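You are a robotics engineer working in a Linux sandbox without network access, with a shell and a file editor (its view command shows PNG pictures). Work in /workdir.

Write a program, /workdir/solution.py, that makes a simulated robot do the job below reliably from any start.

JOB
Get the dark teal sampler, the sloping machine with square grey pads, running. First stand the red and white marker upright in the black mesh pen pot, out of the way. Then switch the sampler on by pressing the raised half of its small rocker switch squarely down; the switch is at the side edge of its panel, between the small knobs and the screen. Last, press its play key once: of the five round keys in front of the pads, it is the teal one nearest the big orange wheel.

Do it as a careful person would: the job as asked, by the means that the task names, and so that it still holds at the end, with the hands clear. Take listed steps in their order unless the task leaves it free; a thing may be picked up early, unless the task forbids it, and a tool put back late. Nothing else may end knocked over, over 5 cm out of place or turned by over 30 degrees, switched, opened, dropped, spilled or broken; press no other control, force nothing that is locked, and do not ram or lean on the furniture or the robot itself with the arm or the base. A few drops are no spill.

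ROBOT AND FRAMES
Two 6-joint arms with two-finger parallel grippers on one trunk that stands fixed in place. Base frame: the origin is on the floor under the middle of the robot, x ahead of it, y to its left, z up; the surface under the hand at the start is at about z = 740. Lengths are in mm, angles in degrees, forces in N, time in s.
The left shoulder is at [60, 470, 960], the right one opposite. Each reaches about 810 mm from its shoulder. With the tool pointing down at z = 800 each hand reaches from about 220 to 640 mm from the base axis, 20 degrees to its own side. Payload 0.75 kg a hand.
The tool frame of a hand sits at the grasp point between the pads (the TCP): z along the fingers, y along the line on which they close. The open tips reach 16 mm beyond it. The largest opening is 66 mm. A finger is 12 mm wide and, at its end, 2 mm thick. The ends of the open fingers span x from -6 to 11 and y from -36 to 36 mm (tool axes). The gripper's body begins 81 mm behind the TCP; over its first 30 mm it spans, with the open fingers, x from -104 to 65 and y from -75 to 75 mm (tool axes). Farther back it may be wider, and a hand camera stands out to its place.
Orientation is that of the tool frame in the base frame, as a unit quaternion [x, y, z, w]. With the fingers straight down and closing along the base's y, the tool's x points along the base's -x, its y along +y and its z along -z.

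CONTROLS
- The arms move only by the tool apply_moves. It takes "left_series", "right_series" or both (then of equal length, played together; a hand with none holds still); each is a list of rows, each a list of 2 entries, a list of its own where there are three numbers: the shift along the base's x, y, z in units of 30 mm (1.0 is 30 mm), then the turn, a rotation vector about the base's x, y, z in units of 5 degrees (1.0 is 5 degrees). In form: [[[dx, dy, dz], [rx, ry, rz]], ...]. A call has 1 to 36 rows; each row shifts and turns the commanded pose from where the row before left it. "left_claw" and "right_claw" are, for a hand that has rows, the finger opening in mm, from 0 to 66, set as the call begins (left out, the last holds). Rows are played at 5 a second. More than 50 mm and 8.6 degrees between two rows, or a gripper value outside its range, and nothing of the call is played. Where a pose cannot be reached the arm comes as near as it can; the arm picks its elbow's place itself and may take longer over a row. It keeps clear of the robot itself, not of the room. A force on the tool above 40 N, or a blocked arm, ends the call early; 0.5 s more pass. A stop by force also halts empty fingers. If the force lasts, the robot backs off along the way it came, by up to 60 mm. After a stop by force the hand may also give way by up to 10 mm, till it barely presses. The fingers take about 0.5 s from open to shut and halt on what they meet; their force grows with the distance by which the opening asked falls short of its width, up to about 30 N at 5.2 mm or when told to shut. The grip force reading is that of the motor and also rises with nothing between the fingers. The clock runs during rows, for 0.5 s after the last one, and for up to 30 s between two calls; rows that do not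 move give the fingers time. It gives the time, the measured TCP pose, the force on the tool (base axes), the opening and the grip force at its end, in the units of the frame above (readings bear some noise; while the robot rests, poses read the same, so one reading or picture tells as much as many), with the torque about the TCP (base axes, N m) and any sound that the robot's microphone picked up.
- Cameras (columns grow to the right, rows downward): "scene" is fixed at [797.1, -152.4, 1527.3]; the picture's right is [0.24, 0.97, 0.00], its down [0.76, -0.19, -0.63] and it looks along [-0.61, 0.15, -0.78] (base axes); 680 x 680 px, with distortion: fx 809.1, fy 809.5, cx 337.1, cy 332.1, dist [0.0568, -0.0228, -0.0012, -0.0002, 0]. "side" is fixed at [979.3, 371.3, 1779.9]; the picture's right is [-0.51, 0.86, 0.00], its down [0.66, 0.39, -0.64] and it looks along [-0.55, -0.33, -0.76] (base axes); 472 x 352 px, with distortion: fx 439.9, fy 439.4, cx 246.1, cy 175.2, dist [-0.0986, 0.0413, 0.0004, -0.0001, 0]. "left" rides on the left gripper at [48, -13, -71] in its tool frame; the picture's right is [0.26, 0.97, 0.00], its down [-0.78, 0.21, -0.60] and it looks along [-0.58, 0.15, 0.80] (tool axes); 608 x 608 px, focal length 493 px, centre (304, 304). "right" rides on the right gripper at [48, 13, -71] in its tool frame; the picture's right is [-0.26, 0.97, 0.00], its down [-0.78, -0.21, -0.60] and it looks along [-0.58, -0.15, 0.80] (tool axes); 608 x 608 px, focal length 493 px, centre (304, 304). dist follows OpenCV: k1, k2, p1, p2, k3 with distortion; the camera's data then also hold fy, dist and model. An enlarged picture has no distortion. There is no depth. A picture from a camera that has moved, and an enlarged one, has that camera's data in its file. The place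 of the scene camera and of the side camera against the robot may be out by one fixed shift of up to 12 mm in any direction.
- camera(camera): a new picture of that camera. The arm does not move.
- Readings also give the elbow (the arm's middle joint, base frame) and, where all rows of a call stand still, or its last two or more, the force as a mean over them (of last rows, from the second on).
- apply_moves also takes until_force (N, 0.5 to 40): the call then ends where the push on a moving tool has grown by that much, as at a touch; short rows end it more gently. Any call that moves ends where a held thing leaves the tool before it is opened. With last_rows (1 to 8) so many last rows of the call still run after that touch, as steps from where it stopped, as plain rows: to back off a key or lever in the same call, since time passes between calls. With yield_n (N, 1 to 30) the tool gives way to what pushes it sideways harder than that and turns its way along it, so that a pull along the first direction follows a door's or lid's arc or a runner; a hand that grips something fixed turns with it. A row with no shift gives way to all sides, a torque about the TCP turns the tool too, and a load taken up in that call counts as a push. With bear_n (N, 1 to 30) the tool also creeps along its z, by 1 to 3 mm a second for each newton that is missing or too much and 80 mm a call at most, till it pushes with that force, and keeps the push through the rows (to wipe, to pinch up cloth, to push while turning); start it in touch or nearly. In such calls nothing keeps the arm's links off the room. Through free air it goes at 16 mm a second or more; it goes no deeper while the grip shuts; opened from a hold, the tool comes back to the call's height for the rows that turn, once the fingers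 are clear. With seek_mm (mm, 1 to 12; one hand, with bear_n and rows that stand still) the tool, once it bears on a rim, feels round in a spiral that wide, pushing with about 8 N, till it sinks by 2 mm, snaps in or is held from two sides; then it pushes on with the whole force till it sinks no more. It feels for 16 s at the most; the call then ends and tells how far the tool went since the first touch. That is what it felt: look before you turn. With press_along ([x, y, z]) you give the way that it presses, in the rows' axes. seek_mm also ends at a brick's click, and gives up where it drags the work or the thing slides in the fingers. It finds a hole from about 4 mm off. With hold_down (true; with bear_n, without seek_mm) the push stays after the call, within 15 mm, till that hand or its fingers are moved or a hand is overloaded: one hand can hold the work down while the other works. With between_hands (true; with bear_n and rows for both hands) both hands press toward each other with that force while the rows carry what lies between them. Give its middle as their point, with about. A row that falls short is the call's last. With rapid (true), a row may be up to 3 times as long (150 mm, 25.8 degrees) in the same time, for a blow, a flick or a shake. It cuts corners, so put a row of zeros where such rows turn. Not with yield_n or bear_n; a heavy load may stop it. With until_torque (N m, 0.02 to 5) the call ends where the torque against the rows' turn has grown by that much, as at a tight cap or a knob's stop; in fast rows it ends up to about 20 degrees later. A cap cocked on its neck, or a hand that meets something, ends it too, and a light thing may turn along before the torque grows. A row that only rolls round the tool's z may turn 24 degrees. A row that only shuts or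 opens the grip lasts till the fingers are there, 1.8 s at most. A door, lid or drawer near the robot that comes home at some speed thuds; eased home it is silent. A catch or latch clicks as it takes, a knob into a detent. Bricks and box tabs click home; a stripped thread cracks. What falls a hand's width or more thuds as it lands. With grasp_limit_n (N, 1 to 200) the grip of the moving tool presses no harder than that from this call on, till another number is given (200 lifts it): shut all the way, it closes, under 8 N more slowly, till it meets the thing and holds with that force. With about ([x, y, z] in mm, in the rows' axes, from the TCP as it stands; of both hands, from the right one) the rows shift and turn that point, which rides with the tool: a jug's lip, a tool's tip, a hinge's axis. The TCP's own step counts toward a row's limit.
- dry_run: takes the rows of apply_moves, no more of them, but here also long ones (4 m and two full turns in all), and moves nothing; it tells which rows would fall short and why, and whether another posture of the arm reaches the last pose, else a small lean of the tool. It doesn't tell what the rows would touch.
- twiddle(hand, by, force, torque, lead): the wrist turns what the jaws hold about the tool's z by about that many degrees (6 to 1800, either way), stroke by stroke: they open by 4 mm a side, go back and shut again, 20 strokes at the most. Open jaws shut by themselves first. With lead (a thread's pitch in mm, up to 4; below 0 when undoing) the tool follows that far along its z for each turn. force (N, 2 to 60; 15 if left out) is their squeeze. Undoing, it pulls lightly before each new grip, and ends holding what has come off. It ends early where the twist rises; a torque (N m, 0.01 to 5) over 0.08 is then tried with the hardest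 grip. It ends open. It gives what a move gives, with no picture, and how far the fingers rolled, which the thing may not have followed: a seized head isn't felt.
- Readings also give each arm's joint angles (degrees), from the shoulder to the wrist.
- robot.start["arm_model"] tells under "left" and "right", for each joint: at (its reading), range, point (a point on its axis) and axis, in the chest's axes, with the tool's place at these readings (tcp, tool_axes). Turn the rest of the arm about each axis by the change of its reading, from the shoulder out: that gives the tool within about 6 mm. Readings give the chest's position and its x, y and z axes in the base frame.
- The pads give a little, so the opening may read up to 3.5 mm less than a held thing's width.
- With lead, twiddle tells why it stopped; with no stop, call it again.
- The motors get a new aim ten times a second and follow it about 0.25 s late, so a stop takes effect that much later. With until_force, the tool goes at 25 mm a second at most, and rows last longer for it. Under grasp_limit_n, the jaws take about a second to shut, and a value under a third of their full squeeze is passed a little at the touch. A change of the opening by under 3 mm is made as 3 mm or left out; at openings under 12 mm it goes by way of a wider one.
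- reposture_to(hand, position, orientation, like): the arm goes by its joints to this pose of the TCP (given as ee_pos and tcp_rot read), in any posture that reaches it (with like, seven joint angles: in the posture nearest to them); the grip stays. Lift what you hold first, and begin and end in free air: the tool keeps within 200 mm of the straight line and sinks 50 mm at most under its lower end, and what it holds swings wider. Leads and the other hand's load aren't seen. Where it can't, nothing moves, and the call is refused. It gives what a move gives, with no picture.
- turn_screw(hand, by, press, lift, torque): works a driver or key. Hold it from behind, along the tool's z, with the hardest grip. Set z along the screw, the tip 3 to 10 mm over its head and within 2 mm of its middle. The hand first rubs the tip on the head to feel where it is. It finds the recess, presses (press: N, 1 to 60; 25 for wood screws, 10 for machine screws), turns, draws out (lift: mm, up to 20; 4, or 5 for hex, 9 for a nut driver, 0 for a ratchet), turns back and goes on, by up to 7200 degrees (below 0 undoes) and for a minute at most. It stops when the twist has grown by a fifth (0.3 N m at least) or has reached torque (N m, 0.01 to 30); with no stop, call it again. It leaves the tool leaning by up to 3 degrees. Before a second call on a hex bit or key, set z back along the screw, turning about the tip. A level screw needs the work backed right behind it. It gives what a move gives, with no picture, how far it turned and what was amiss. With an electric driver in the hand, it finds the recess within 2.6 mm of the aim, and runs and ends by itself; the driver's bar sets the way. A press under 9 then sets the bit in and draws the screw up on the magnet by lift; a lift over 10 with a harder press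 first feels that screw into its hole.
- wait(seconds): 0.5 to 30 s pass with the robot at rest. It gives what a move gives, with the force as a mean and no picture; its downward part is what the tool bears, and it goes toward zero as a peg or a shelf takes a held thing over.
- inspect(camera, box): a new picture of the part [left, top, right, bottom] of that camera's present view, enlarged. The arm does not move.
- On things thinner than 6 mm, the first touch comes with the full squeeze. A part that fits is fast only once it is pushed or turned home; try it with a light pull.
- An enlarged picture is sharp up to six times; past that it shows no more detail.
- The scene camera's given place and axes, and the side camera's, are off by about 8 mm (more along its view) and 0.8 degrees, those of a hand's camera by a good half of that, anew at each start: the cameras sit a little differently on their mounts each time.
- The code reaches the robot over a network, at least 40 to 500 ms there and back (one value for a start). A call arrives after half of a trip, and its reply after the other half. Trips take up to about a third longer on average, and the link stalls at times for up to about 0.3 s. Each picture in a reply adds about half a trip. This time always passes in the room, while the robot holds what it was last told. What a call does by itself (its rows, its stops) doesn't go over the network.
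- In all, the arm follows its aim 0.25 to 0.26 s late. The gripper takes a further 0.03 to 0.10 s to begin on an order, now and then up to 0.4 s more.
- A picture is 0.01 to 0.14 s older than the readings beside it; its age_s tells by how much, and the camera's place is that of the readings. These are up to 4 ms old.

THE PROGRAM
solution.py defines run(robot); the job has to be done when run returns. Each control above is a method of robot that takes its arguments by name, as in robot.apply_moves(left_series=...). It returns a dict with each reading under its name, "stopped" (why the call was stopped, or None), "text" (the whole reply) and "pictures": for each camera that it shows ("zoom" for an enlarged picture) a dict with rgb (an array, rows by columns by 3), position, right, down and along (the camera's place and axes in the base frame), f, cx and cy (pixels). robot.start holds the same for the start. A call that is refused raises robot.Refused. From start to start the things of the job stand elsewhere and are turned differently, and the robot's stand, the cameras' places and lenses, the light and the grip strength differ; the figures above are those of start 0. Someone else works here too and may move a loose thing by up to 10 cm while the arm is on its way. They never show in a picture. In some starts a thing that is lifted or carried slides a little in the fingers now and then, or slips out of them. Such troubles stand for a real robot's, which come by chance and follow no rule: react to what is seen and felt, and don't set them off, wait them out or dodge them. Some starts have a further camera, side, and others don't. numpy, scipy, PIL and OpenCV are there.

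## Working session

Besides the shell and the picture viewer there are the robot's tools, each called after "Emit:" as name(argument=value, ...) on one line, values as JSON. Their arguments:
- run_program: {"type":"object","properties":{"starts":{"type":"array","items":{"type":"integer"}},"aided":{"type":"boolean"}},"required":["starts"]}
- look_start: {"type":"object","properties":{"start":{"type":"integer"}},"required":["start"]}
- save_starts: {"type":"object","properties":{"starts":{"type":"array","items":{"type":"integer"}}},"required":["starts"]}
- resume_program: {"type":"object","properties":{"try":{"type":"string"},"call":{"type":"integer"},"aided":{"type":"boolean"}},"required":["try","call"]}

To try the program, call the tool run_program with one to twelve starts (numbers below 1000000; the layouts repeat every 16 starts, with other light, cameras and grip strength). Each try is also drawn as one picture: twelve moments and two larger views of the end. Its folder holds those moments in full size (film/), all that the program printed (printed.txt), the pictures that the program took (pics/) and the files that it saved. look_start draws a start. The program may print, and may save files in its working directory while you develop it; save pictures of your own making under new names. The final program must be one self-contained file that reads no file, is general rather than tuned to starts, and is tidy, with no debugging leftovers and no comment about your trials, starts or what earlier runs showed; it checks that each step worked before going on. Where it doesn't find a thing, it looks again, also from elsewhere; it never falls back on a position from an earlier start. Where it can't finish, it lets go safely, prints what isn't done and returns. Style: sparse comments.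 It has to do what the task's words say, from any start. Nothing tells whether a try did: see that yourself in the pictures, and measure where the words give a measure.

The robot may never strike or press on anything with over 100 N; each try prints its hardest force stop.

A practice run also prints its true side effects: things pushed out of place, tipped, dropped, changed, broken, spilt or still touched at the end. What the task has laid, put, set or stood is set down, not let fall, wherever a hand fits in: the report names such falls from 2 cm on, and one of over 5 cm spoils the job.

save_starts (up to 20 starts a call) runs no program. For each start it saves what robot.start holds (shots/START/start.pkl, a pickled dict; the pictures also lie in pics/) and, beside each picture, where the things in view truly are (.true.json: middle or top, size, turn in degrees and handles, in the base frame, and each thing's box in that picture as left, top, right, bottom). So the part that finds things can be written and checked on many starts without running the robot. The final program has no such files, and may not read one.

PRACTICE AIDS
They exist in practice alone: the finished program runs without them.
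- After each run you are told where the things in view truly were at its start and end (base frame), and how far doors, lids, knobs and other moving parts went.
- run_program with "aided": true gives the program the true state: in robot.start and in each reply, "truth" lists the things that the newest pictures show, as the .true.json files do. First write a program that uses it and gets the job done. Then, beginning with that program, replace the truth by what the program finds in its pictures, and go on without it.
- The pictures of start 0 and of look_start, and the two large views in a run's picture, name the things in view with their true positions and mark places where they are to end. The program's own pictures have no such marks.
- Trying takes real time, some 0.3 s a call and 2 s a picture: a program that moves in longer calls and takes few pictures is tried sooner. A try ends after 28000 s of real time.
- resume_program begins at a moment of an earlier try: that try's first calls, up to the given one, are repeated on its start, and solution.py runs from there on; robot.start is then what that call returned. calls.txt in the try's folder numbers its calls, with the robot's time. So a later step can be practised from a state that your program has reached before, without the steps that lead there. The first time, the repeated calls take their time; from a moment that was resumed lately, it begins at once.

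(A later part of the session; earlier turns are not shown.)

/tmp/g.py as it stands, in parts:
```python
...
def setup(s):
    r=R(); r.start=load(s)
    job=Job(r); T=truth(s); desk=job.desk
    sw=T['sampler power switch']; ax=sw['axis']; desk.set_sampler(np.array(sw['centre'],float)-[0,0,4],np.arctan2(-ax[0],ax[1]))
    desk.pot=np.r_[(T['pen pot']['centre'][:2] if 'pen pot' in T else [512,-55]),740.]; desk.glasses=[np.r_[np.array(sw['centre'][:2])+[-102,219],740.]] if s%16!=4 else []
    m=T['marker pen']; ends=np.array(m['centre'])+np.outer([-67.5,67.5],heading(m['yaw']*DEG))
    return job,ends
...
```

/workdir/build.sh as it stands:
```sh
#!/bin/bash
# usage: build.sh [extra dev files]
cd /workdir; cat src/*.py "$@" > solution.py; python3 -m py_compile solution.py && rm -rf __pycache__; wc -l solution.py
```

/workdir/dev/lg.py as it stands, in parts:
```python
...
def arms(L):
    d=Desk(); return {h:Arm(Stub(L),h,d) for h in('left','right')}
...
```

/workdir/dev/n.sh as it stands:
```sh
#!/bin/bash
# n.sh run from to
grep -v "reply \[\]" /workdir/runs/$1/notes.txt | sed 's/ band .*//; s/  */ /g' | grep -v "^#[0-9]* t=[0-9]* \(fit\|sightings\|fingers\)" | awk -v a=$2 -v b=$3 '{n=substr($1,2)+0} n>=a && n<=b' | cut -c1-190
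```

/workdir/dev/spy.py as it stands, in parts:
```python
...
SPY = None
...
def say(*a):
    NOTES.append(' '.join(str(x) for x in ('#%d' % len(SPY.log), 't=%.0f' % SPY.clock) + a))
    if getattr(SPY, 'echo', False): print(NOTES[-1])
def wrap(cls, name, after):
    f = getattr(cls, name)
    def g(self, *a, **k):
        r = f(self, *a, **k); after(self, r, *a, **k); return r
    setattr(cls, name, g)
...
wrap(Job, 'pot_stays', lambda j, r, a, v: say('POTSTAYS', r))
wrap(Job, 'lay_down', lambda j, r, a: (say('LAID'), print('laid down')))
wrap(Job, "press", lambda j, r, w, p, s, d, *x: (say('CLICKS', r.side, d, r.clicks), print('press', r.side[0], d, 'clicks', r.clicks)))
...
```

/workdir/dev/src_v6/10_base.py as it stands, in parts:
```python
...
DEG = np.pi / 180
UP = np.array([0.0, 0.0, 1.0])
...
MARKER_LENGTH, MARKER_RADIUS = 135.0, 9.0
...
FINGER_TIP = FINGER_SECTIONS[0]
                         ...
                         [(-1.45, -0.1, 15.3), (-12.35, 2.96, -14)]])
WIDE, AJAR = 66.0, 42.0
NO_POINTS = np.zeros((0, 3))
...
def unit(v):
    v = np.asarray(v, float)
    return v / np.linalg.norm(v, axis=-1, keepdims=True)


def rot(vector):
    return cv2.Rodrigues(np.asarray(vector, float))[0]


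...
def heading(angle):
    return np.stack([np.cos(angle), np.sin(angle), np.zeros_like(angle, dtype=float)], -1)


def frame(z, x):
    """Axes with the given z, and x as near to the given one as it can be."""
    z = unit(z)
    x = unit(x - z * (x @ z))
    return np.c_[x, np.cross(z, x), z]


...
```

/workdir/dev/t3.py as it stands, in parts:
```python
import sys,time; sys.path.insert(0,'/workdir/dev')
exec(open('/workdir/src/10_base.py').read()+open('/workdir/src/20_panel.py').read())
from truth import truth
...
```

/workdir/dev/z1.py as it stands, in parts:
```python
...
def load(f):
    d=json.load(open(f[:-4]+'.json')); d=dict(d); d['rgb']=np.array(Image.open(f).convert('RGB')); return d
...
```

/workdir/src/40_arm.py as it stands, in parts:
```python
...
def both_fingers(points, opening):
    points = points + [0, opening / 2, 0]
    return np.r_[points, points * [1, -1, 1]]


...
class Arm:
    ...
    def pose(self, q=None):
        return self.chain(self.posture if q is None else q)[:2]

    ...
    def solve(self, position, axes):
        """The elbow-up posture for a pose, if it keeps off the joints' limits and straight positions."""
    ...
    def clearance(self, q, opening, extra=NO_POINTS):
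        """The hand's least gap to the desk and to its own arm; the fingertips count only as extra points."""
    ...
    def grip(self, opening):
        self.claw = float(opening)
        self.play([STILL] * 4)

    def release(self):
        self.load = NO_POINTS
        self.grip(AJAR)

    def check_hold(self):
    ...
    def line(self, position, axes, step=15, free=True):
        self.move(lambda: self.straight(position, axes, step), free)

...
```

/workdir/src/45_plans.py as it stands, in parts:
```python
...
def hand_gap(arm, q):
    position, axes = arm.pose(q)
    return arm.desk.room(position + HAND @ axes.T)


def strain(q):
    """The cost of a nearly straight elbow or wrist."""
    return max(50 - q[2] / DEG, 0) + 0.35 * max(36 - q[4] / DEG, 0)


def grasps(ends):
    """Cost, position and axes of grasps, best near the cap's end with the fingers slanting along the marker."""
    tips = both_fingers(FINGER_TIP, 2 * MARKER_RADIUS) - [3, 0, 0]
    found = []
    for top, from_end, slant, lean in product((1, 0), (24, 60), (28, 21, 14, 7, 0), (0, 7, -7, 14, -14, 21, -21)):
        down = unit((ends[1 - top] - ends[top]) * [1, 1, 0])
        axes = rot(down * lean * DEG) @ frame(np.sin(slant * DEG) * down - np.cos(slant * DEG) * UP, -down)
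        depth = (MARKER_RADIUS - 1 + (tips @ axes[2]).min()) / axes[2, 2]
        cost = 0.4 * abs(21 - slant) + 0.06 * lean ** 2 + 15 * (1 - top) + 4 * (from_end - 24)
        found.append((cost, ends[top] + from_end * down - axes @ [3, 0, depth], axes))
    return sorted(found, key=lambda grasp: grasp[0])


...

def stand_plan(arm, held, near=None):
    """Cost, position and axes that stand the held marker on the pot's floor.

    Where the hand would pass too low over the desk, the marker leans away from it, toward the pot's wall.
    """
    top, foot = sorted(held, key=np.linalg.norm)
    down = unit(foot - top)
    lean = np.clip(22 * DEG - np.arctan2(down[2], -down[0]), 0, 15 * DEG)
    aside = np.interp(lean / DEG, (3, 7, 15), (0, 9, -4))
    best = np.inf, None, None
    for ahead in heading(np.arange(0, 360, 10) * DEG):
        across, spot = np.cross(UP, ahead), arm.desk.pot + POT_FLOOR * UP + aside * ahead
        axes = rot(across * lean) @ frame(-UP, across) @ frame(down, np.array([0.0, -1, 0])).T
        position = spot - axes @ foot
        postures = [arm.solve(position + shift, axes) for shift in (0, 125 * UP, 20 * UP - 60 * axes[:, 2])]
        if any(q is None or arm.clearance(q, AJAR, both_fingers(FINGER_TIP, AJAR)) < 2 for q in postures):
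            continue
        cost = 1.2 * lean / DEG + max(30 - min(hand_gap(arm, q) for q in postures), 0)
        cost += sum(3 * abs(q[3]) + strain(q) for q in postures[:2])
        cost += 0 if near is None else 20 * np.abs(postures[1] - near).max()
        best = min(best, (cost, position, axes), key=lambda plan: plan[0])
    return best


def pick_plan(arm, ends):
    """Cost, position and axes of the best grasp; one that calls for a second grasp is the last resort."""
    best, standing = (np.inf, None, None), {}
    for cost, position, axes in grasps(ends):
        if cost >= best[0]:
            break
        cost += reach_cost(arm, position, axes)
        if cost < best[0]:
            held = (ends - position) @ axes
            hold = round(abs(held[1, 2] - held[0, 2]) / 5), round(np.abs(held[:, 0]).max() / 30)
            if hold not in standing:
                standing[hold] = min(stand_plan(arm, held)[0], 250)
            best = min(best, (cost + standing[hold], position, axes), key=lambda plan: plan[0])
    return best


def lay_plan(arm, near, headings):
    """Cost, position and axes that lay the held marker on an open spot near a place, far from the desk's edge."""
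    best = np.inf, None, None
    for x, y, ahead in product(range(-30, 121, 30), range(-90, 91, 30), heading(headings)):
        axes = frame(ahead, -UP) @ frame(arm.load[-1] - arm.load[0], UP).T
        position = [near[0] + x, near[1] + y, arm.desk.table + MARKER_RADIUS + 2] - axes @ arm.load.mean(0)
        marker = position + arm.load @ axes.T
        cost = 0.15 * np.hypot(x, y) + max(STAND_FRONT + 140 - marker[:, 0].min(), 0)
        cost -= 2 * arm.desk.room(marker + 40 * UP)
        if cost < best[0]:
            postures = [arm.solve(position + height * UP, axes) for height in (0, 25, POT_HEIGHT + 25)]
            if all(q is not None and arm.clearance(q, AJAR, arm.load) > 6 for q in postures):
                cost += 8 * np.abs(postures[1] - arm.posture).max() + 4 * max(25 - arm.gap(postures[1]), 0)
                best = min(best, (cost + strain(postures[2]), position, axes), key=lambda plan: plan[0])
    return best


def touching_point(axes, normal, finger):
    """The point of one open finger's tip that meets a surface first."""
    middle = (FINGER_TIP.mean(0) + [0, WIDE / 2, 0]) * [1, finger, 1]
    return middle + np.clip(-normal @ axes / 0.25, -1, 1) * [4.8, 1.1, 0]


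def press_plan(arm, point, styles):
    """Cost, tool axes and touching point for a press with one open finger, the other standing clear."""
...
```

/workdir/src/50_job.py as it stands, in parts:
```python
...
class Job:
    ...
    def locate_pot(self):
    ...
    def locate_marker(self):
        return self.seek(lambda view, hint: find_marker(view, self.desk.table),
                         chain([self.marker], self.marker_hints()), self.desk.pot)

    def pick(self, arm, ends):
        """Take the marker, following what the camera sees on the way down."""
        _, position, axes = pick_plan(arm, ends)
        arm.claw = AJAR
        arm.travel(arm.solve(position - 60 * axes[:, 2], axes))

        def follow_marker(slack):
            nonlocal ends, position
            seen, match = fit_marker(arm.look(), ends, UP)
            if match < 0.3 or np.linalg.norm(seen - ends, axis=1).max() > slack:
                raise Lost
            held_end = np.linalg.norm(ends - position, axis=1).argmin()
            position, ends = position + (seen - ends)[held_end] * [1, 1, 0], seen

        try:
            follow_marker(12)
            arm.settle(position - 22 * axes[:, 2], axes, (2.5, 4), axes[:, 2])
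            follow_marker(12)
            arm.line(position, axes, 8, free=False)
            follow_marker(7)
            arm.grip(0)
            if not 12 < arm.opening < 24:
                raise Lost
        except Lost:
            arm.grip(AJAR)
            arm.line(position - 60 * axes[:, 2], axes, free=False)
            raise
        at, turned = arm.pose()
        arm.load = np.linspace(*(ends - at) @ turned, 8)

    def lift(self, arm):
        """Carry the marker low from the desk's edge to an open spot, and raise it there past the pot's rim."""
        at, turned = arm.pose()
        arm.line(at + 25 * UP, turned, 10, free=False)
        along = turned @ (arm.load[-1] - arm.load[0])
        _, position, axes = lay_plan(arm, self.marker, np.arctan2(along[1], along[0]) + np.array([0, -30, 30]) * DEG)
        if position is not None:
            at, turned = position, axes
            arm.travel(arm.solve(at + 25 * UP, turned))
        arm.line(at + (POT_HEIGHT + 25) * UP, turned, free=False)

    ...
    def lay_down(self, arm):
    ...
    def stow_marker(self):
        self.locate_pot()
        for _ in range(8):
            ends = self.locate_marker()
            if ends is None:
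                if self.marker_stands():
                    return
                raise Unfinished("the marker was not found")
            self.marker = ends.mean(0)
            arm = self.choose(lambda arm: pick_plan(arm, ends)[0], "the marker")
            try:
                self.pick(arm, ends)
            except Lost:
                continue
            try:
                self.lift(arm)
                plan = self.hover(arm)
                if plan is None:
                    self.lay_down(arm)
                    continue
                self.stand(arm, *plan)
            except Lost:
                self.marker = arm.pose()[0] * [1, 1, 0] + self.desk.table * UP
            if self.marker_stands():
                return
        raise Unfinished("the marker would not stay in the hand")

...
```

```bash
cd /workdir && python3 - <<'E'
import re
p='src/45_plans.py'; s=open(p).read()
old=s[s.index('def grasps(ends):'):s.index('def stand_plan(')]
new='''def grasps(ends, places, most_lean):
    """Cost, position and axes of grasps, best near the cap's end with the fingers slanting along the marker."""
    tips = both_fingers(FINGER_TIP, 2 * MARKER_RADIUS) - [3, 0, 0]
    found = []
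    for top, from_end, slant, lean in product((1, 0), places, range(28, -1, -7), range(-most_lean, most_lean + 1, 7)):
        down = unit((ends[1 - top] - ends[top]) * [1, 1, 0])
        axes = rot(down * lean * DEG) @ frame(np.sin(slant * DEG) * down - np.cos(slant * DEG) * UP, -down)
        depth = (MARKER_RADIUS - 1 + (tips @ axes[2]).min()) / axes[2, 2]
        cost = 0.4 * abs(21 - slant) + 0.06 * lean ** 2 + 15 * (1 - top) + 4 * abs(from_end - 24)
        found.append((cost, ends[top] + from_end * down - axes @ [3, 0, depth], axes))
    return sorted(found, key=lambda grasp: grasp[0])


def reach_cost(arm, position, axes, opening, least):
    """How awkward it is to go down to a grasp; infinite where less than that clearance is left."""
    postures = [arm.solve(position - back * axes[:, 2], axes) for back in (0, 60)]
    if any(q is None or arm.clearance(q, opening) < least for q in postures):
        return np.inf
    gap = min(hand_gap(arm, q) for q in postures)
    return 0.25 * max(24 - gap, 0) ** 2 + strain(postures[0]) if gap > 6 else np.inf


'''
s=s.replace(old,new)
old=s[s.index('def pick_plan('):s.index('def lay_plan(')]
new='''def pick_plan(arm, ends):
    """Cost, position, axes and opening of the best grasp; one that calls for a second grasp costs much."""
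    best, standing = (np.inf, None, None, None), {}
    for cost, position, axes in grasps(ends, (24, 60), 21):
        if cost >= best[0]:
            break
        cost += reach_cost(arm, position, axes, AJAR, 3)
        if cost < best[0]:
            held = (ends - position) @ axes
            hold = round(abs(held[1, 2] - held[0, 2]) / 5), round(np.abs(held[:, 0]).max() / 30)
            if hold not in standing:
                standing[hold] = min(stand_plan(arm, held)[0], 250)
            best = min(best, (cost + standing[hold], position, axes, AJAR), key=lambda plan: plan[0])
    return best if best[0] < np.inf else pinch_plan(arm, ends)


def pinch_plan(arm, ends):
    """The last resort in a tight place: a narrow grasp that may lean far, and only serves to drag the marker."""
    best = np.inf, None, None, None
    for cost, position, axes in grasps(ends, (12, 24, 48), 35):
        cost = 1000 + cost / 4 + reach_cost(arm, position, axes, NARROW, -3)
        if cost < best[0]:
            cost += 5 * max(6 - arm.clearance(arm.solve(position, axes), NARROW), 0)
            best = min(best, (cost, position, axes, NARROW), key=lambda plan: plan[0])
    return best


def drag_plan(arm):
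    """The level shift that takes the held marker best into the open."""
    def room(shift):
        postures = [arm.solve(at + part * shift, turned) for part in (0.3, 0.6, 1)]
        if any(q is None or arm.clearance(q, arm.opening) < 0 for q in postures):
            return -np.inf
        return sum(arm.desk.room(at + part * shift + arm.load @ turned.T + 50 * UP) for part in (0.5, 1))

    at, turned = arm.pose()
    return max([0 * UP, *(reach * way for reach in (35, 70) for way in heading(np.arange(0, 360, 30) * DEG))], key=room)


'''
s=s.replace(old,new); open(p,'w').write(s)

p='src/10_base.py'; s=open(p).read()
s=s.replace("WIDE, AJAR = 66.0, 42.0","WIDE, AJAR, NARROW = 66.0, 42.0, 29.0"); open(p,'w').write(s)

p='src/50_job.py'; s=open(p).read()
s=s.replace('''    def pick(self, arm, ends):
        """Take the marker, following what the camera sees on the way down."""
        _, position, axes = pick_plan(arm, ends)
        arm.claw = AJAR
''','''    def pick(self, arm, ends, position, axes, opening):
        """Take the marker, following what the camera sees on the way down."""
        arm.claw = opening
''')
s=s.replace('''        except Lost:
            arm.grip(AJAR)
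''','''        except Lost:
            arm.grip(opening)
''')
s=s.replace('''    def lift(self, arm):
''','''    def drag(self, arm):
        at, turned = arm.pose()
        at = at + drag_plan(arm) + 3 * UP
        arm.line(at, turned, 6, free=False)
        self.marker = at + turned @ arm.load.mean(0)
        arm.release(NARROW)
        arm.line(at - 60 * turned[:, 2], turned, 10, free=False)

    def lift(self, arm):
''')
s=s.replace('''            try:
                self.pick(arm, ends)
            except Lost:
                continue
''','''            _, position, axes, opening = pick_plan(arm, ends)
            try:
                self.pick(arm, ends, position, axes, opening)
                if opening == NARROW:
                    self.drag(arm)
                    continue
            except Lost:
                continue
''')
open(p,'w').write(s)
p='src/40_arm.py'; s=open(p).read()
s=s.replace('''    def release(self):
        self.load = NO_POINTS
        self.grip(AJAR)
''','''    def release(self, opening=AJAR):
        self.load = NO_POINTS
        self.grip(opening)
''')
open(p,'w').write(s)
E
cat > dev/s5.py <<'E'
from g import *
import lg
from multiprocessing import Pool
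def one(a):
    s,x,y,h=a
    job,_=setup(s); e=np.array([x,y,749.])+np.outer([-67.5,67.5],heading(h*DEG))
    d=job.desk; st=lg.STAND_FRONT; lg.STAND_FRONT=-999
    ok=d.room(np.linspace(*e,14)+30*UP)>12; lg.STAND_FRONT=st
    if not ok: return '       . '
    best,arm=min(((pick_plan(a,e),a) for a in job.arms),key=lambda p:p[0][0])
    if best[1] is None: return '      XXX'
    t=''
    if best[3]==NARROW:
        arm.read=arm.solve(best[1],best[2]); arm.opening=17; arm.load=np.linspace(*(e-best[1])@best[2],8); sh=drag_plan(arm); t='%d,%d'%tuple(sh[:2])
    return '%9s'%(t+(' ' if best[3]==AJAR else '*')+'%d'%abs(round(np.arcsin(best[2][2,1])/DEG)))
if __name__=='__main__':
  with Pool() as P:
    for h in (-90,-105,75):
        xs=range(185,216,5); print('heading',h,' '.join('%9d'%x for x in xs))
        for y in (-60,60,200,260):
            print('   y %4d  '%y,' '.join(P.map(one,[(0,x,y,h) for x in xs])),flush=True)
E
cd dev && time python3 s5.py
```

```text
heading -90       185       190       195       200       205       210       215
   y  -60         XXX   70,0*35   70,0*35   70,0*35   70,0*28        21        21
   y   60         XXX   70,0*35   70,0*35   35,0*35 60,-35*28        21        21
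   y  200         XXX    0,0*35   35,0*28   35,0*28  30,17*28        21        21
   y  260         XXX  60,34*35  60,34*35   35,0*35  35,60*28        21        21
heading -105       185       190       195       200       205       210       215
   y  -60    60,34*35   70,0*28        21        21        21        21        21
   y   60     70,0*35   70,0*35 60,-35*28        21        14        14        14
   y  200    60,34*28  60,34*28  60,34*28  60,34*28  60,34*21  35,60*21  35,60*21
   y  260    60,34*35  60,34*28        21        21        21        21        21
heading 75       185       190       195       200       205       210       215
   y  -60    60,34*35   70,0*28        21        21        21        21        21
   y   60     70,0*35   70,0*35 60,-35*28        21        14        14        14
   y  200    60,34*28  60,34*28  60,34*28  60,34*28  60,34*21  35,60*21  35,60*21
   y  260    60,34*35  60,34*28        21        21        21        21        21
real	1m13.244s
user	2m14.902s
sys	0m1.046s
```

```bash
cd /workdir && python3 - <<'E'
p='dev/spy.py'; s=open(p).read()
s=s.replace("wrap(Job, 'lay_down',","wrap(Job, 'drag', lambda j, r, a: (say('DRAGGED', j.marker), print('dragged')))\nwrap(Job, 'lay_down',")
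open(p,'w').write(s)
E
cat > dev/s6.py <<'E'

def truth_ends():
    t = [t for t in SPY.truth if t['name'] == 'marker pen']
    return t and (np.array(t[0]['centre']).round(), t[0]['yaw'])

def stow(self):
    self.locate_pot()
    rng = np.random.default_rng(int(abs(self.desk.pot[0]) * 1000))
    for case in range(4):
        ends = self.locate_marker(); self.marker = ends.mean(0); arm = self.arms[0]
        # set up: carry it to the stand with a leaning pinch
        x, turn = rng.uniform(191, 216), rng.uniform(-8, 8)
        along = ends[1] - ends[0]
        spin = rot(UP * ((np.sign(along[1]) * 90 + turn) * DEG - np.arctan2(along[1], along[0])))
        goal = np.array([x, np.clip(ends.mean(0)[1], 0, 90), ends.mean(0)[2]])
        options = []
        for c, p, A in grasps(ends, (48, 66), 35):
            P, B = goal + spin @ (p - ends.mean(0)), spin @ A
            if abs(A[2, 1]) > 0.45 and A[0, 2] < 0:
                c = c / 10 + reach_cost(arm, p, A, NARROW, 0) + reach_cost(arm, P, B, NARROW, -8)
                if c < np.inf: options.append((c - 3 * arm.clearance(arm.solve(P, B), NARROW), p, A, P, B))
        if not options:
            print('no setup', x, turn); continue
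        _, p, A, P, B = min(options, key=lambda o: o[0])
        try:
            self.pick(arm, ends, p, A, NARROW)
            arm.line(P + 2 * UP, B, 6, free=False); arm.line(P, B, 6, free=False)
            arm.release(NARROW); arm.line(P - 60 * B[:, 2], B, 10, free=False)
        except Lost:
            print('setup lost'); continue
        self.marker = goal
        for _ in range(4):
            ends = self.locate_marker(); self.marker = ends.mean(0)
            c, p, A, o = pick_plan(arm, ends)
            print('case', case, 'wanted %.0f' % x, 'true', truth_ends(), 'seen', ends.mean(0), 'cost %.0f' % c, o, A is not None and round(np.arcsin(A[2, 1]) / DEG))
            if p is None: return
            try:
                self.pick(arm, ends, p, A, o)
                print('  held', arm.opening)
                if o == NARROW: self.drag(arm)
                else: self.lift(arm); self.lay_down(arm)
                break
            except Lost:
                pass
    ends = self.locate_marker(); print('end', truth_ends())
Job.stow_marker = stow
Job.switch_on = Job.play = lambda s: None
E
./build.sh dev/spy.py
```

```text
1409 solution.py
```

Emit:
run_program(starts=[224], aided=true)

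```text
start 224: the program ran to its end; ended at 247 s after 83 calls; force stops 0; side effects: none; picture: runs/048_start224/film.png
truly, at the start (base frame, mm): marker pen middle [245.0, 64.0, 749.0], turned -83.0 degrees; pen pot top [332.0, 196.0, 744.0], turned 130.0 degrees; sampler power switch middle [568.0, 17.0, 822.0], turned to -12.0 degrees (shut -12.0, open 12.0); sampler play key middle [514.0, -196.0, 807.0], slid to -0.0 (shut 0.0, open 2.0); pen pot middle [332.0, 196.0, 789.0], turned 130.0 degrees; drinking glass middle [466.0, 236.0, 799.0], turned -90.0 degrees; sampler record gain knob middle [513.0, -9.0, 823.0], turned to 135.0 degrees (shut 0.0, open 270.0); sampler tempo wheel middle [464.0, -50.0, 814.0], turned to 90.0 degrees (shut 0.0, open 270.0); sampler volume knob middle [529.0, -42.0, 823.0], turned to 135.0 degrees (shut 0.0, open 270.0); sampler bar key middle [466.0, -96.0, 806.0], slid to -0.0 (shut 0.0, open 2.0); sampler step key middle [475.0, -116.0, 806.0], slid to -0.0 (shut 0.0, open 2.0); midi keyboard high a key middle [581.0, 169.0, 794.0], turned to -0.0 degrees (shut 0.0, open 3.0); sampler loop key middle [489.0, -85.0, 808.0], slid to -0.0 (shut 0.0, open 2.0); midi keyboard high b key middle [587.0, 144.0, 794.0], turned to -0.0 degrees (shut 0.0, open 3.0); midi keyboard high g key middle [581.0, 193.0, 794.0], turned to -0.0 degrees (shut 0.0, open 3.0); sampler tune knob middle [574.0, -21.0, 828.0], turned to 135.0 degrees (shut 0.0, open 270.0)
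truly, at the end (base frame, mm): marker pen middle [334.0, 194.0, 811.0], turned 94.0 degrees; pen pot top [332.0, 196.0, 744.0], turned 130.0 degrees; sampler power switch middle [569.0, 17.0, 823.0], turned to 12.0 degrees (shut -12.0, open 12.0); sampler play key middle [514.0, -196.0, 807.0], slid to -0.0 (shut 0.0, open 2.0); computer mouse scroll wheel middle [342.0, 370.0, 767.0], turned to -0.0 degrees (shut 0.0, open 360.0); computer mouse middle [315.0, 369.0, 761.0], turned -92.0 degrees; charging pad middle [412.0, 450.0, 745.0], turned -90.0 degrees; computer keyboard close bracket key middle [328.0, 597.0, 751.0], slid to -0.0 (shut 0.0, open 2.0); computer keyboard delete key middle [349.0, 601.0, 753.0], slid to -0.0 (shut 0.0, open 2.0); computer keyboard up key middle [287.0, 589.0, 748.0], slid to -0.0 (shut 0.0, open 2.0); computer keyboard right key middle [266.0, 585.0, 747.0], slid to -0.0 (shut 0.0, open 2.0); computer keyboard enter key middle [306.0, 604.0, 750.0], slid to -0.0 (shut 0.0, open 2.0); computer keyboard open bracket key middle [324.0, 618.0, 751.0], slid to -0.0 (shut 0.0, open 2.0); computer keyboard minus key middle [345.0, 622.0, 753.0], slid to -0.0 (shut 0.0, open 2.0); computer keyboard slash key middle [283.0, 610.0, 748.0], slid to -0.0 (shut 0.0, open 2.0); computer keyboard down key middle [262.0, 606.0, 747.0], slid to -0.0 (shut 0.0, open 2.0)
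truly, parts that move: sampler power switch turns from -12 (shut) to 12 (open) degrees: -12 at the start, -12 to 12 on the way, 12 at the end; sampler play key slides from 0 (shut) to 2 (open) mm: -0 at the start, -0 to 2 on the way, -0 at the end; sampler record gain knob turns from 0 (shut) to 270 (open) degrees: 135 at the start, 135 to 135 on the way, 135 at the end; sampler tempo wheel turns from 0 (shut) to 270 (open) degrees: 90 at the start, 90 to 90 on the way, 90 at the end; sampler volume knob turns from 0 (shut) to 270 (open) degrees: 135 at the start, 135 to 135 on the way, 135 at the end; sampler bar key slides from 0 (shut) to 2 (open) mm: -0 at the start, -0 to -0 on the way, -0 at the end; sampler step key slides from 0 (shut) to 2 (open) mm: -0 at the start, -0 to -0 on the way, -0 at the end; midi keyboard high a key turns from 0 (shut) to 3 (open) degrees: -0 at the start, -0 to -0 on the way, -0 at the end
press l 7 clicks 1
press r 5 clicks 1
The play key clicked once.
Done: the marker stands in the pot, the sampler is on and its play key was pressed.
calls 84 pics 23 cpu 19
```

```bash
cd /workdir && dev/n.sh 048_start224 20 48 | cut -c1-200; ./build.sh dev/spy.py dev/s6.py
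```

```text
#20 t=56 find_pot [335. 200. 738.2] 0.78 m [245. 64. 749.]/-83 p [332. 196. 789.]/130
#21 t=60 travel l [ 80.4 10.2 107.3 -33.4 54.1 -122.8] at [217.8 73.9 931.2] miss [ 0.6 2.5 -0.8]
#22 t=60 find_marker [248.6 66.2 747.2] m [245. 64. 749.]/-83 p [332. 196. 789.]/130
#22 t=60 pick plan left 32 [256.7 23.6 758.3] held [-105. 0. 38. 26. -0. 5.] lean 14
#22 t=60 pick plan right 27 [257. 22. 758.7] held [-101. 0. 51. 25. 0. 3.] lean 14
#22 t=60 pick plan left 32 [256.7 23.6 758.3] held [-105. 0. 38. 26. -0. 5.] lean 14
#24 t=75 travel l [ 62.1 54.4 51.7 7.7 92. 156.5] at [274.1 10.6 813.1] miss [ 1.7 -0.3 -1.7]
#25 t=75 MARK 0.89 [249.7 68. 747.4] ax [ 13. -99. 0.] moved [1.8 2.5] m [245. 64. 749.]/-83 p [332. 196. 789.]/130
#26 t=77 line l [264. 20.8 779.1] miss [ 0.4 0.7 -0.2] [-0. -0.1 -0.1] F [13.3, -24.5, -6.6] op 41.9 el 59
#27 t=77 MARK 0.79 [250. 68.1 747.6] ax [ 13. -99. 0.] moved [0.3 0.4] m [245. 64. 749.]/-83 p [332. 196. 789.]/130
#28 t=79 line l [258.6 25.6 758.3] miss [ 0.4 -1.3 3.3] [-0.2 -0.1 -0.1] F [7.2, -11.4, 10.0] op 41.9 el 62
#29 t=79 MARK 0.77 [249.9 68.3 748. ] ax [ 13. -99. 1.] moved [0.3 0.7] m [245. 64. 749.]/-83 p [332. 196. 789.]/130
#31 t=84 line l [258.2 24.4 785.4] miss [-1. 0.7 0.1] [ 0.2 0.3 -0.3] F [3.3, -5.6, -7.8] op 19.2 el 62
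#32 t=86 travel l [ 65. 58.3 48.5 -10.5 83. 134.4] at [320.9 -3.5 786.1] miss [-0. 1.4 -0.5]
#33 t=89 line l [320.9 -4.9 884.5] miss [ 0.7 -1.3 2.1] [-0.1 0.1 0. ] F [-0.3, 2.5, -8.4] op 19.2 el 40
#36 t=109 travel l [ 63.5 32.7 81.9 -47.9 115.2 -46.9] at [339.7 209.6 979.9] miss [ 0.4 -0.2 -0.2]
#37 t=109 MARK 0.70 [343. 220.5 934.7] ax [ -0. -1. 100.] moved [15.2 4.6] m [342. 217. 936.]/-164 p [332. 196. 789.]/130
#37 t=109 HOLD [-100. -1. 54. 25. -1. 2.] 19.2
#37 t=109 find_pot [337. 198. 738.2] 0.59 m [342. 217. 936.]/-164 p [332. 196. 789.]/130
#37 t=109 POTSTAYS True
#38 t=113 travel l [ 65.2 35.4 76.7 -47.2 117.7 -47.6] at [332.8 187.5 980.6] miss [ 0.4 -1.6 0.4]
#39 t=113 MARK 0.85 [335.8 197.3 935.3] ax [ -1. -0. 100.] moved [0.2 1.1] m [335. 194. 936.]/121 p [332. 196. 789.]/130
#39 t=113 HOLD [-100. -1. 53. 24. -1. 1.] 19.2
#39 t=113 find_pot [336. 198. 738.2] 0.62 m [335. 194. 936.]/121 p [332. 196. 789.]/130
#39 t=113 POTSTAYS True
#40 t=116 line l [332.4 189.1 960.2] miss [-0.8 -0.1 -0.2] [-0. -0. 0.1] F [2.0, -4.8, 4.1] op 19.2 el 78
#41 t=119 line l [332.4 189.1 880.2] miss [-0.6 -0. 0.3] [-0. 0.1 -0.3] F [0.7, -2.6, 4.6] op 19.2 el 80
#42 t=119 MARK 0.89 [335. 199.4 835.5] ax [ -0. -0. 100.] moved [0.5 0.5] m [334. 196. 836.]/113 p [332. 196. 789.]/130
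#42 t=119 HOLD [-100. -1. 53. 25. -1. 1.] 19.2
#43 t=123 line l [332.4 189.1 855.7] miss [-0.4 -2.3 0.3] [ 0.2 0.3 -0. ] F [-7.2, 14.7, 5.5] op 19.2 el 79
#45 t=127 line l [313.5 137. 898.7] miss [ 1.2 0. -0.5] [ 0.2 -0.1 0.2] F [-6.6, 19.8, 3.2] op 42.2 el 64
#46 t=130 travel l [ 57.1 26.9 69.8 -17.5 111.3 -34.7] at [320.9 168.8 997.7] miss [-0.3 -0.7 0.1]
#47 t=130 find_pot [336. 200. 738.2] 0.80 m [334. 194. 811.]/94 p [332. 196. 789.]/130
#48 t=136 travel l [ 61.4 -2.3 109.5 -30.2 63.7 -127.6] at [318.5 186. 999.7] miss [1.1 0.3 0.3]
1456 solution.py
```

Emit:
run_program(starts=[0,8,16,40], aided=true)

```text
start 0: the program ran to its end; ended at 319 s after 141 calls; force stops 0; side effects: none; picture: runs/049_start0/film.png
truly, at the start (base frame, mm): marker pen middle [245.0, 64.0, 749.0], turned -83.0 degrees; pen pot top [332.0, 196.0, 744.0], turned 130.0 degrees; sampler power switch middle [568.0, 17.0, 822.0], turned to -12.0 degrees (shut -12.0, open 12.0); sampler play key middle [514.0, -196.0, 807.0], slid to -0.0 (shut 0.0, open 2.0); sampler tempo wheel middle [464.0, -50.0, 814.0], turned to 90.0 degrees (shut 0.0, open 270.0); pen pot middle [332.0, 196.0, 789.0], turned 130.0 degrees; sampler bar key middle [466.0, -96.0, 806.0], slid to -0.0 (shut 0.0, open 2.0); sampler step key middle [475.0, -116.0, 806.0], slid to -0.0 (shut 0.0, open 2.0); sampler tap key middle [485.0, -135.0, 806.0], slid to -0.0 (shut 0.0, open 2.0); sampler loop key middle [490.0, -85.0, 808.0], slid to -0.0 (shut 0.0, open 2.0); sampler song key middle [499.0, -105.0, 808.0], slid to -0.0 (shut 0.0, open 2.0); sampler undo key middle [494.0, -155.0, 806.0], slid to -0.0 (shut 0.0, open 2.0); sampler trim key middle [508.0, -125.0, 808.0],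 slid to -0.0 (shut 0.0, open 2.0); sampler load key middle [517.0, -144.0, 808.0], slid to -0.0 (shut 0.0, open 2.0); sampler record gain knob middle [513.0, -8.0, 823.0], turned to 135.0 degrees (shut 0.0, open 270.0); sampler volume knob middle [529.0, -42.0, 823.0], turned to 135.0 degrees (shut 0.0, open 270.0)
truly, at the end (base frame, mm): marker pen middle [296.0, 2.0, 748.0], turned -90.0 degrees; pen pot top [332.0, 196.0, 744.0], turned 130.0 degrees; sampler power switch middle [568.0, 17.0, 822.0], turned to -12.0 degrees (shut -12.0, open 12.0); sampler play key middle [514.0, -196.0, 807.0], slid to -0.0 (shut 0.0, open 2.0); computer mouse middle [315.0, 369.0, 761.0], turned -92.0 degrees; charging pad middle [412.0, 450.0, 745.0], turned -90.0 degrees; computer keyboard close bracket key middle [328.0, 597.0, 751.0], slid to -0.0 (shut 0.0, open 2.0); computer keyboard delete key middle [349.0, 601.0, 753.0], slid to -0.0 (shut 0.0, open 2.0); computer keyboard up key middle [287.0, 589.0, 748.0], slid to -0.0 (shut 0.0, open 2.0); computer keyboard right key middle [266.0, 585.0, 747.0], slid to -0.0 (shut 0.0, open 2.0); computer keyboard enter key middle [306.0, 604.0, 750.0], slid to -0.0 (shut 0.0, open 2.0); computer keyboard open bracket key middle [324.0, 618.0, 751.0], slid to -0.0 (shut 0.0, open 2.0); computer keyboard minus key middle [345.0, 622.0, 753.0], slid to -0.0 (shut 0.0, open 2.0); computer keyboard slash key middle [283.0, 610.0, 748.0], slid to -0.0 (shut 0.0, open 2.0); midi keyboard middle d key middle [576.0, 428.0, 794.0], turned to -0.0 degrees (shut 0.0, open 3.0); computer keyboard down key middle [262.0, 606.0, 747.0], slid to -0.0 (shut 0.0, open 2.0)
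truly, parts that move: sampler power switch turns from -12 (shut) to 12 (open) degrees: -12 at the start, -12 to -12 on the way, -12 at the end; sampler play key slides from 0 (shut) to 2 (open) mm: -0 at the start, -0 to -0 on the way, -0 at the end; sampler tempo wheel turns from 0 (shut) to 270 (open) degrees: 90 at the start, 90 to 90 on the way, 90 at the end; sampler bar key slides from 0 (shut) to 2 (open) mm: -0 at the start, -0 to -0 on the way, -0 at the end; sampler step key slides from 0 (shut) to 2 (open) mm: -0 at the start, -0 to -0 on the way, -0 at the end; sampler tap key slides from 0 (shut) to 2 (open) mm: -0 at the start, -0 to -0 on the way, -0 at the end; sampler loop key slides from 0 (shut) to 2 (open) mm: -0 at the start, -0 to -0 on the way, -0 at the end; sampler song key slides from 0 (shut) to 2 (open) mm: -0 at the start, -0 to -0 on the way, -0 at the end
case 0 wanted 212 true (array([206.,  64., 749.]), -95.0) seen [208.   66.1 749.7] cost 88 42.0 -21
  held 15.6
laid down
case 1 wanted 213 true (array([207.,   2., 749.]), -85.0) seen [209.3   5.4 749.7] cost 71 42.0 21
  held 16.6
laid down
case 2 wanted 204 true (array([199.,  29., 748.]), -84.0) seen [202.   31.2 749.7] cost 1013 29.0 28
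  held 16.6
dragged
case 3 wanted 215 true (array([210.,  63., 748.]), -96.0) seen [212.   65.8 749.7] cost 89 42.0 -14
  held 15.6
laid down
end (array([296.,   2., 748.]), -90.0)
Done: the marker stands in the pot, the sampler is on and its play key was pressed.
calls 142 pics 41 cpu 16

start 8: the program ran to its end; ended at 271 s after 88 calls; force stops 0; side effects: none; picture: runs/049_start8/film.png
truly, at the start (base frame, mm): marker pen middle [231.0, 61.0, 749.0], turned 93.0 degrees; pen pot top [278.0, 234.0, 744.0], turned 121.0 degrees; sampler power switch middle [568.0, 17.0, 822.0], turned to -12.0 degrees (shut -12.0, open 12.0); sampler play key middle [514.0, -196.0, 807.0], slid to -0.0 (shut 0.0, open 2.0); sampler bar key middle [466.0, -96.0, 806.0], slid to -0.0 (shut 0.0, open 2.0); sampler step key middle [475.0, -116.0, 806.0], slid to -0.0 (shut 0.0, open 2.0); sampler tempo wheel middle [464.0, -50.0, 814.0], turned to 90.0 degrees (shut 0.0, open 270.0); pen pot middle [278.0, 234.0, 789.0], turned 121.0 degrees; sampler tap key middle [485.0, -135.0, 806.0], slid to -0.0 (shut 0.0, open 2.0); sampler undo key middle [494.0, -155.0, 806.0], slid to -0.0 (shut 0.0, open 2.0); sampler loop key middle [490.0, -85.0, 808.0], slid to -0.0 (shut 0.0, open 2.0); sampler song key middle [499.0, -105.0, 808.0], slid to -0.0 (shut 0.0, open 2.0); sampler trim key middle [508.0, -125.0, 808.0], slid to -0.0 (shut 0.0, open 2.0); drinking glass middle [466.0, 236.0, 799.0], turned -90.0 degrees; sampler load key middle [517.0, -144.0, 808.0], slid to -0.0 (shut 0.0, open 2.0); sampler record gain knob middle [513.0, -8.0, 823.0], turned to 135.0 degrees (shut 0.0, open 270.0)
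truly, at the end (base frame, mm): marker pen middle [181.0, 61.0, 749.0], turned 83.0 degrees; pen pot top [278.0, 234.0, 744.0], turned 121.0 degrees; sampler power switch middle [568.0, 17.0, 822.0], turned to -12.0 degrees (shut -12.0, open 12.0); sampler play key middle [514.0, -196.0, 807.0], slid to -0.0 (shut 0.0, open 2.0); sampler save key middle [564.0, -305.0, 807.0], slid to -0.0 (shut 0.0, open 2.0); sampler erase key middle [581.0, -341.0, 807.0], slid to -0.0 (shut 0.0, open 2.0); sampler record key middle [548.0, -268.0, 807.0], slid to -0.0 (shut 0.0, open 2.0); computer mouse scroll wheel middle [342.0, 371.0, 767.0], turned to -0.0 degrees (shut 0.0, open 360.0); sampler stop key middle [531.0, -232.0, 807.0], slid to -0.0 (shut 0.0, open 2.0); computer mouse middle [315.0, 369.0, 761.0], turned -92.0 degrees; sampler pad four middle [609.0, -284.0, 812.0], slid to -0.0 (shut 0.0, open 2.0); sampler pad five middle [626.0, -320.0, 812.0], slid to -0.0 (shut 0.0, open 2.0); sampler pad three middle [593.0, -247.0, 812.0], slid to -0.0 (shut 0.0, open 2.0); charging pad middle [412.0, 450.0, 745.0], turned -90.0 degrees; sampler pad two middle [576.0, -211.0, 812.0], slid to -0.0 (shut 0.0, open 2.0); pad controller pad eleven middle [468.0, -604.0, 762.0], slid to -0.0 (shut 0.0, open 2.0)
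truly, parts that move: sampler power switch turns from -12 (shut) to 12 (open) degrees: -12 at the start, -12 to -12 on the way, -12 at the end; sampler play key slides from 0 (shut) to 2 (open) mm: -0 at the start, -0 to -0 on the way, -0 at the end; sampler bar key slides from 0 (shut) to 2 (open) mm: -0 at the start, -0 to -0 on the way, -0 at the end; sampler step key slides from 0 (shut) to 2 (open) mm: -0 at the start, -0 to -0 on the way, -0 at the end; sampler tempo wheel turns from 0 (shut) to 270 (open) degrees: 90 at the start, 90 to 90 on the way, 90 at the end; sampler tap key slides from 0 (shut) to 2 (open) mm: -0 at the start, -0 to -0 on the way, -0 at the end; sampler undo key slides from 0 (shut) to 2 (open) mm: -0 at the start, -0 to -0 on the way, -0 at the end; sampler loop key slides from 0 (shut) to 2 (open) mm: -0 at the start, -0 to -0 on the way, -0 at the end
Traceback (most recent call last):
  File "solution.py", line 1403, in run
    _run(SPY)
    ~~~~^^^^^
  File "solution.py", line 1314, in run
    steps[0][1]()
    ~~~~~~~~~~~^^
  File "solution.py", line 1442, in stow
    ends = self.locate_marker(); self.marker = ends.mean(0)
                                               ^^^^^^^^^
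AttributeError: 'NoneType' object has no attribute 'mean'

calls 89 pics 38 cpu 10

start 16: the program ran to its end; ended at 182 s after 83 calls; force stops 0; side effects: none; picture: runs/049_start16/film.png
truly, at the start (base frame, mm): marker pen middle [245.0, 64.0, 749.0], turned -83.0 degrees; pen pot top [332.0, 196.0, 744.0], turned 130.0 degrees; sampler power switch middle [568.0, 17.0, 822.0], turned to -12.0 degrees (shut -12.0, open 12.0); sampler play key middle [514.0, -196.0, 807.0], slid to -0.0 (shut 0.0, open 2.0); pen pot middle [332.0, 196.0, 789.0], turned 130.0 degrees; drinking glass middle [466.0, 236.0, 799.0], turned -90.0 degrees; computer mouse scroll wheel middle [342.0, 370.0, 767.0], turned to -0.0 degrees (shut 0.0, open 360.0); sampler tempo wheel middle [464.0, -50.0, 814.0], turned to 90.0 degrees (shut 0.0, open 270.0); sampler bar key middle [466.0, -96.0, 806.0], slid to -0.0 (shut 0.0, open 2.0); midi keyboard high g key middle [581.0, 193.0, 794.0], turned to -0.0 degrees (shut 0.0, open 3.0); midi keyboard high d key middle [576.0, 263.0, 794.0], turned to -0.0 degrees (shut 0.0, open 3.0); computer mouse middle [315.0, 369.0, 761.0], turned -92.0 degrees; sampler step key middle [475.0, -116.0, 806.0], slid to -0.0 (shut 0.0, open 2.0); midi keyboard high a key middle [581.0, 169.0, 794.0], turned to -0.0 degrees (shut 0.0, open 3.0); midi keyboard high f key middle [587.0, 218.0, 794.0], turned to -0.0 degrees (shut 0.0, open 3.0); midi keyboard high e key middle [588.0, 238.0, 794.0], turned to -0.0 degrees (shut 0.0, open 3.0)
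truly, at the end (base frame, mm): marker pen middle [324.0, 30.0, 749.0], turned -135.0 degrees; pen pot top [332.0, 196.0, 744.0], turned 130.0 degrees; sampler power switch middle [568.0, 17.0, 822.0], turned to -12.0 degrees (shut -12.0, open 12.0); sampler play key middle [514.0, -196.0, 807.0], slid to -0.0 (shut 0.0, open 2.0); computer mouse scroll wheel middle [342.0, 370.0, 767.0], turned to -0.0 degrees (shut 0.0, open 360.0); computer mouse middle [315.0, 369.0, 761.0], turned -92.0 degrees; charging pad middle [412.0, 450.0, 745.0], turned -90.0 degrees; computer keyboard close bracket key middle [328.0, 597.0, 751.0], slid to -0.0 (shut 0.0, open 2.0); computer keyboard delete key middle [349.0, 601.0, 753.0], slid to -0.0 (shut 0.0, open 2.0); computer keyboard up key middle [287.0, 589.0, 748.0], slid to -0.0 (shut 0.0, open 2.0); computer keyboard right key middle [266.0, 585.0, 747.0], slid to -0.0 (shut 0.0, open 2.0); computer keyboard enter key middle [306.0, 604.0, 750.0], slid to -0.0 (shut 0.0, open 2.0); computer keyboard open bracket key middle [324.0, 618.0, 751.0], slid to -0.0 (shut 0.0, open 2.0); computer keyboard minus key middle [345.0, 622.0, 753.0], slid to -0.0 (shut 0.0, open 2.0); midi keyboard middle d key middle [576.0, 428.0, 794.0], turned to -0.0 degrees (shut 0.0, open 3.0); computer keyboard slash key middle [283.0, 610.0, 748.0], slid to -0.0 (shut 0.0, open 2.0)
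truly, parts that move: sampler power switch turns from -12 (shut) to 12 (open) degrees: -12 at the start, -12 to -12 on the way, -12 at the end; sampler play key slides from 0 (shut) to 2 (open) mm: -0 at the start, -0 to -0 on the way, -0 at the end; computer mouse scroll wheel turns from 0 (shut) to 360 (open) degrees: -0 at the start, -0 to -0 on the way, -0 at the end; sampler tempo wheel turns from 0 (shut) to 270 (open) degrees: 90 at the start, 90 to 90 on the way, 90 at the end; sampler bar key slides from 0 (shut) to 2 (open) mm: -0 at the start, -0 to -0 on the way, -0 at the end; midi keyboard high g key turns from 0 (shut) to 3 (open) degrees: -0 at the start, -0 to -0 on the way, -0 at the end; midi keyboard high d key turns from 0 (shut) to 3 (open) degrees: -0 at the start, -0 to -0 on the way, -0 at the end; sampler step key slides from 0 (shut) to 2 (open) mm: -0 at the start, -0 to -0 on the way, -0 at the end
case 0 wanted 196 true (array([192.,  66., 749.]), -89.0) seen [193.   69.3 750. ] cost 1034 29.0 35
  held 16.8
dragged
case 1 wanted 212 true (array([208.,  63., 749.]), -88.0) seen [209.3  66.3 750. ] cost 66 42.0 21
  held 19.0
laid down
no setup 208.33753823587924 -5.44372724120376
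no setup 208.74943416543422 6.711901106244786
end (array([324.,  30., 749.]), -135.0)
Done: the marker stands in the pot, the sampler is on and its play key was pressed.
calls 84 pics 27 cpu 11

start 40: the program ran to its end; ended at 296 s after 134 calls; force stops 0; side effects: none; picture: runs/049_start40/film.png
truly, at the start (base frame, mm): marker pen middle [231.0, 61.0, 749.0], turned 93.0 degrees; pen pot top [278.0, 234.0, 744.0], turned 121.0 degrees; sampler power switch middle [568.0, 17.0, 822.0], turned to -12.0 degrees (shut -12.0, open 12.0); sampler play key middle [514.0, -196.0, 807.0], slid to -0.0 (shut 0.0, open 2.0); pen pot middle [278.0, 234.0, 789.0], turned 121.0 degrees; sampler tempo wheel middle [464.0, -50.0, 814.0], turned to 90.0 degrees (shut 0.0, open 270.0); sampler bar key middle [466.0, -96.0, 806.0], slid to -0.0 (shut 0.0, open 2.0); sampler step key middle [475.0, -116.0, 806.0], slid to -0.0 (shut 0.0, open 2.0); sampler loop key middle [489.0, -85.0, 808.0], slid to -0.0 (shut 0.0, open 2.0); sampler tap key middle [485.0, -136.0, 806.0], slid to -0.0 (shut 0.0, open 2.0); sampler song key middle [499.0, -105.0, 808.0], slid to -0.0 (shut 0.0, open 2.0); sampler record gain knob middle [513.0, -9.0, 823.0], turned to 135.0 degrees (shut 0.0, open 270.0); sampler volume knob middle [529.0, -42.0, 823.0], turned to 135.0 degrees (shut 0.0, open 270.0); sampler undo key middle [494.0, -155.0, 806.0], slid to -0.0 (shut 0.0, open 2.0); sampler trim key middle [508.0, -125.0, 808.0], slid to -0.0 (shut 0.0, open 2.0); drinking glass middle [466.0, 236.0, 799.0], turned -90.0 degrees
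truly, at the end (base frame, mm): pen pot top [278.0, 234.0, 744.0], turned 121.0 degrees; sampler power switch middle [568.0, 17.0, 822.0], turned to -12.0 degrees (shut -12.0, open 12.0); sampler play key middle [514.0, -196.0, 807.0], slid to -0.0 (shut 0.0, open 2.0); computer mouse scroll wheel middle [342.0, 370.0, 767.0], turned to -0.0 degrees (shut 0.0, open 360.0); charging pad middle [412.0, 450.0, 745.0], turned -90.0 degrees; computer mouse middle [315.0, 369.0, 761.0], turned -92.0 degrees; midi keyboard middle d key middle [576.0, 428.0, 794.0], turned to -0.0 degrees (shut 0.0, open 3.0); computer keyboard delete key middle [349.0, 601.0, 753.0], slid to -0.0 (shut 0.0, open 2.0); computer keyboard close bracket key middle [328.0, 597.0, 751.0], slid to -0.0 (shut 0.0, open 2.0); pad controller pad eleven middle [468.0, -604.0, 762.0], slid to -0.0 (shut 0.0, open 2.0); midi keyboard tenor a key middle [581.0, 498.0, 794.0], turned to -0.0 degrees (shut 0.0, open 3.0); midi keyboard middle c key middle [588.0, 453.0, 794.0], turned to -0.0 degrees (shut 0.0, open 3.0); computer keyboard up key middle [287.0, 589.0, 748.0], slid to -0.0 (shut 0.0, open 2.0); midi keyboard tenor b key middle [587.0, 473.0, 794.0], turned to -0.0 degrees (shut 0.0, open 3.0); computer keyboard enter key middle [306.0, 604.0, 750.0], slid to -0.0 (shut 0.0, open 2.0); midi keyboard tenor g key middle [581.0, 522.0, 794.0], turned to -0.0 degrees (shut 0.0, open 3.0)
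truly, parts that move: sampler power switch turns from -12 (shut) to 12 (open) degrees: -12 at the start, -12 to -12 on the way, -12 at the end; sampler play key slides from 0 (shut) to 2 (open) mm: -0 at the start, -0 to -0 on the way, -0 at the end; sampler tempo wheel turns from 0 (shut) to 270 (open) degrees: 90 at the start, 90 to 90 on the way, 90 at the end; sampler bar key slides from 0 (shut) to 2 (open) mm: -0 at the start, -0 to -0 on the way, -0 at the end; sampler step key slides from 0 (shut) to 2 (open) mm: -0 at the start, -0 to -0 on the way, -0 at the end; sampler loop key slides from 0 (shut) to 2 (open) mm: -0 at the start, -0 to -0 on the way, -0 at the end; sampler tap key slides from 0 (shut) to 2 (open) mm: -0 at the start, -0 to -0 on the way, -0 at the end; sampler song key slides from 0 (shut) to 2 (open) mm: -0 at the start, -0 to -0 on the way, -0 at the end
case 0 wanted 213 true (array([204.,  65., 749.]), 82.0) seen [213.9  73.  749.8] cost 66 42.0 -21
  held 16.4
laid down
case 1 wanted 202 true (array([190.,  32., 750.]), 80.0) seen [199.5  39.9 749.8] cost 1013 29.0 -28
  held 16.4
dragged
case 2 wanted 192 true (array([183.,  33., 750.]), 94.0) seen [193.6  40.7 749.8] cost 1024 29.0 35
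  held 13.9
lost in check_hold
Traceback (most recent call last):
  File "solution.py", line 1403, in run
    _run(SPY)
    ~~~~^^^^^
  File "solution.py", line 1314, in run
    steps[0][1]()
    ~~~~~~~~~~~^^
  File "solution.py", line 1442, in stow
    ends = self.locate_marker(); self.marker = ends.mean(0)
                                               ^^^^^^^^^
AttributeError: 'NoneType' object has no attribute 'mean'

calls 135 pics 50 cpu 17
```

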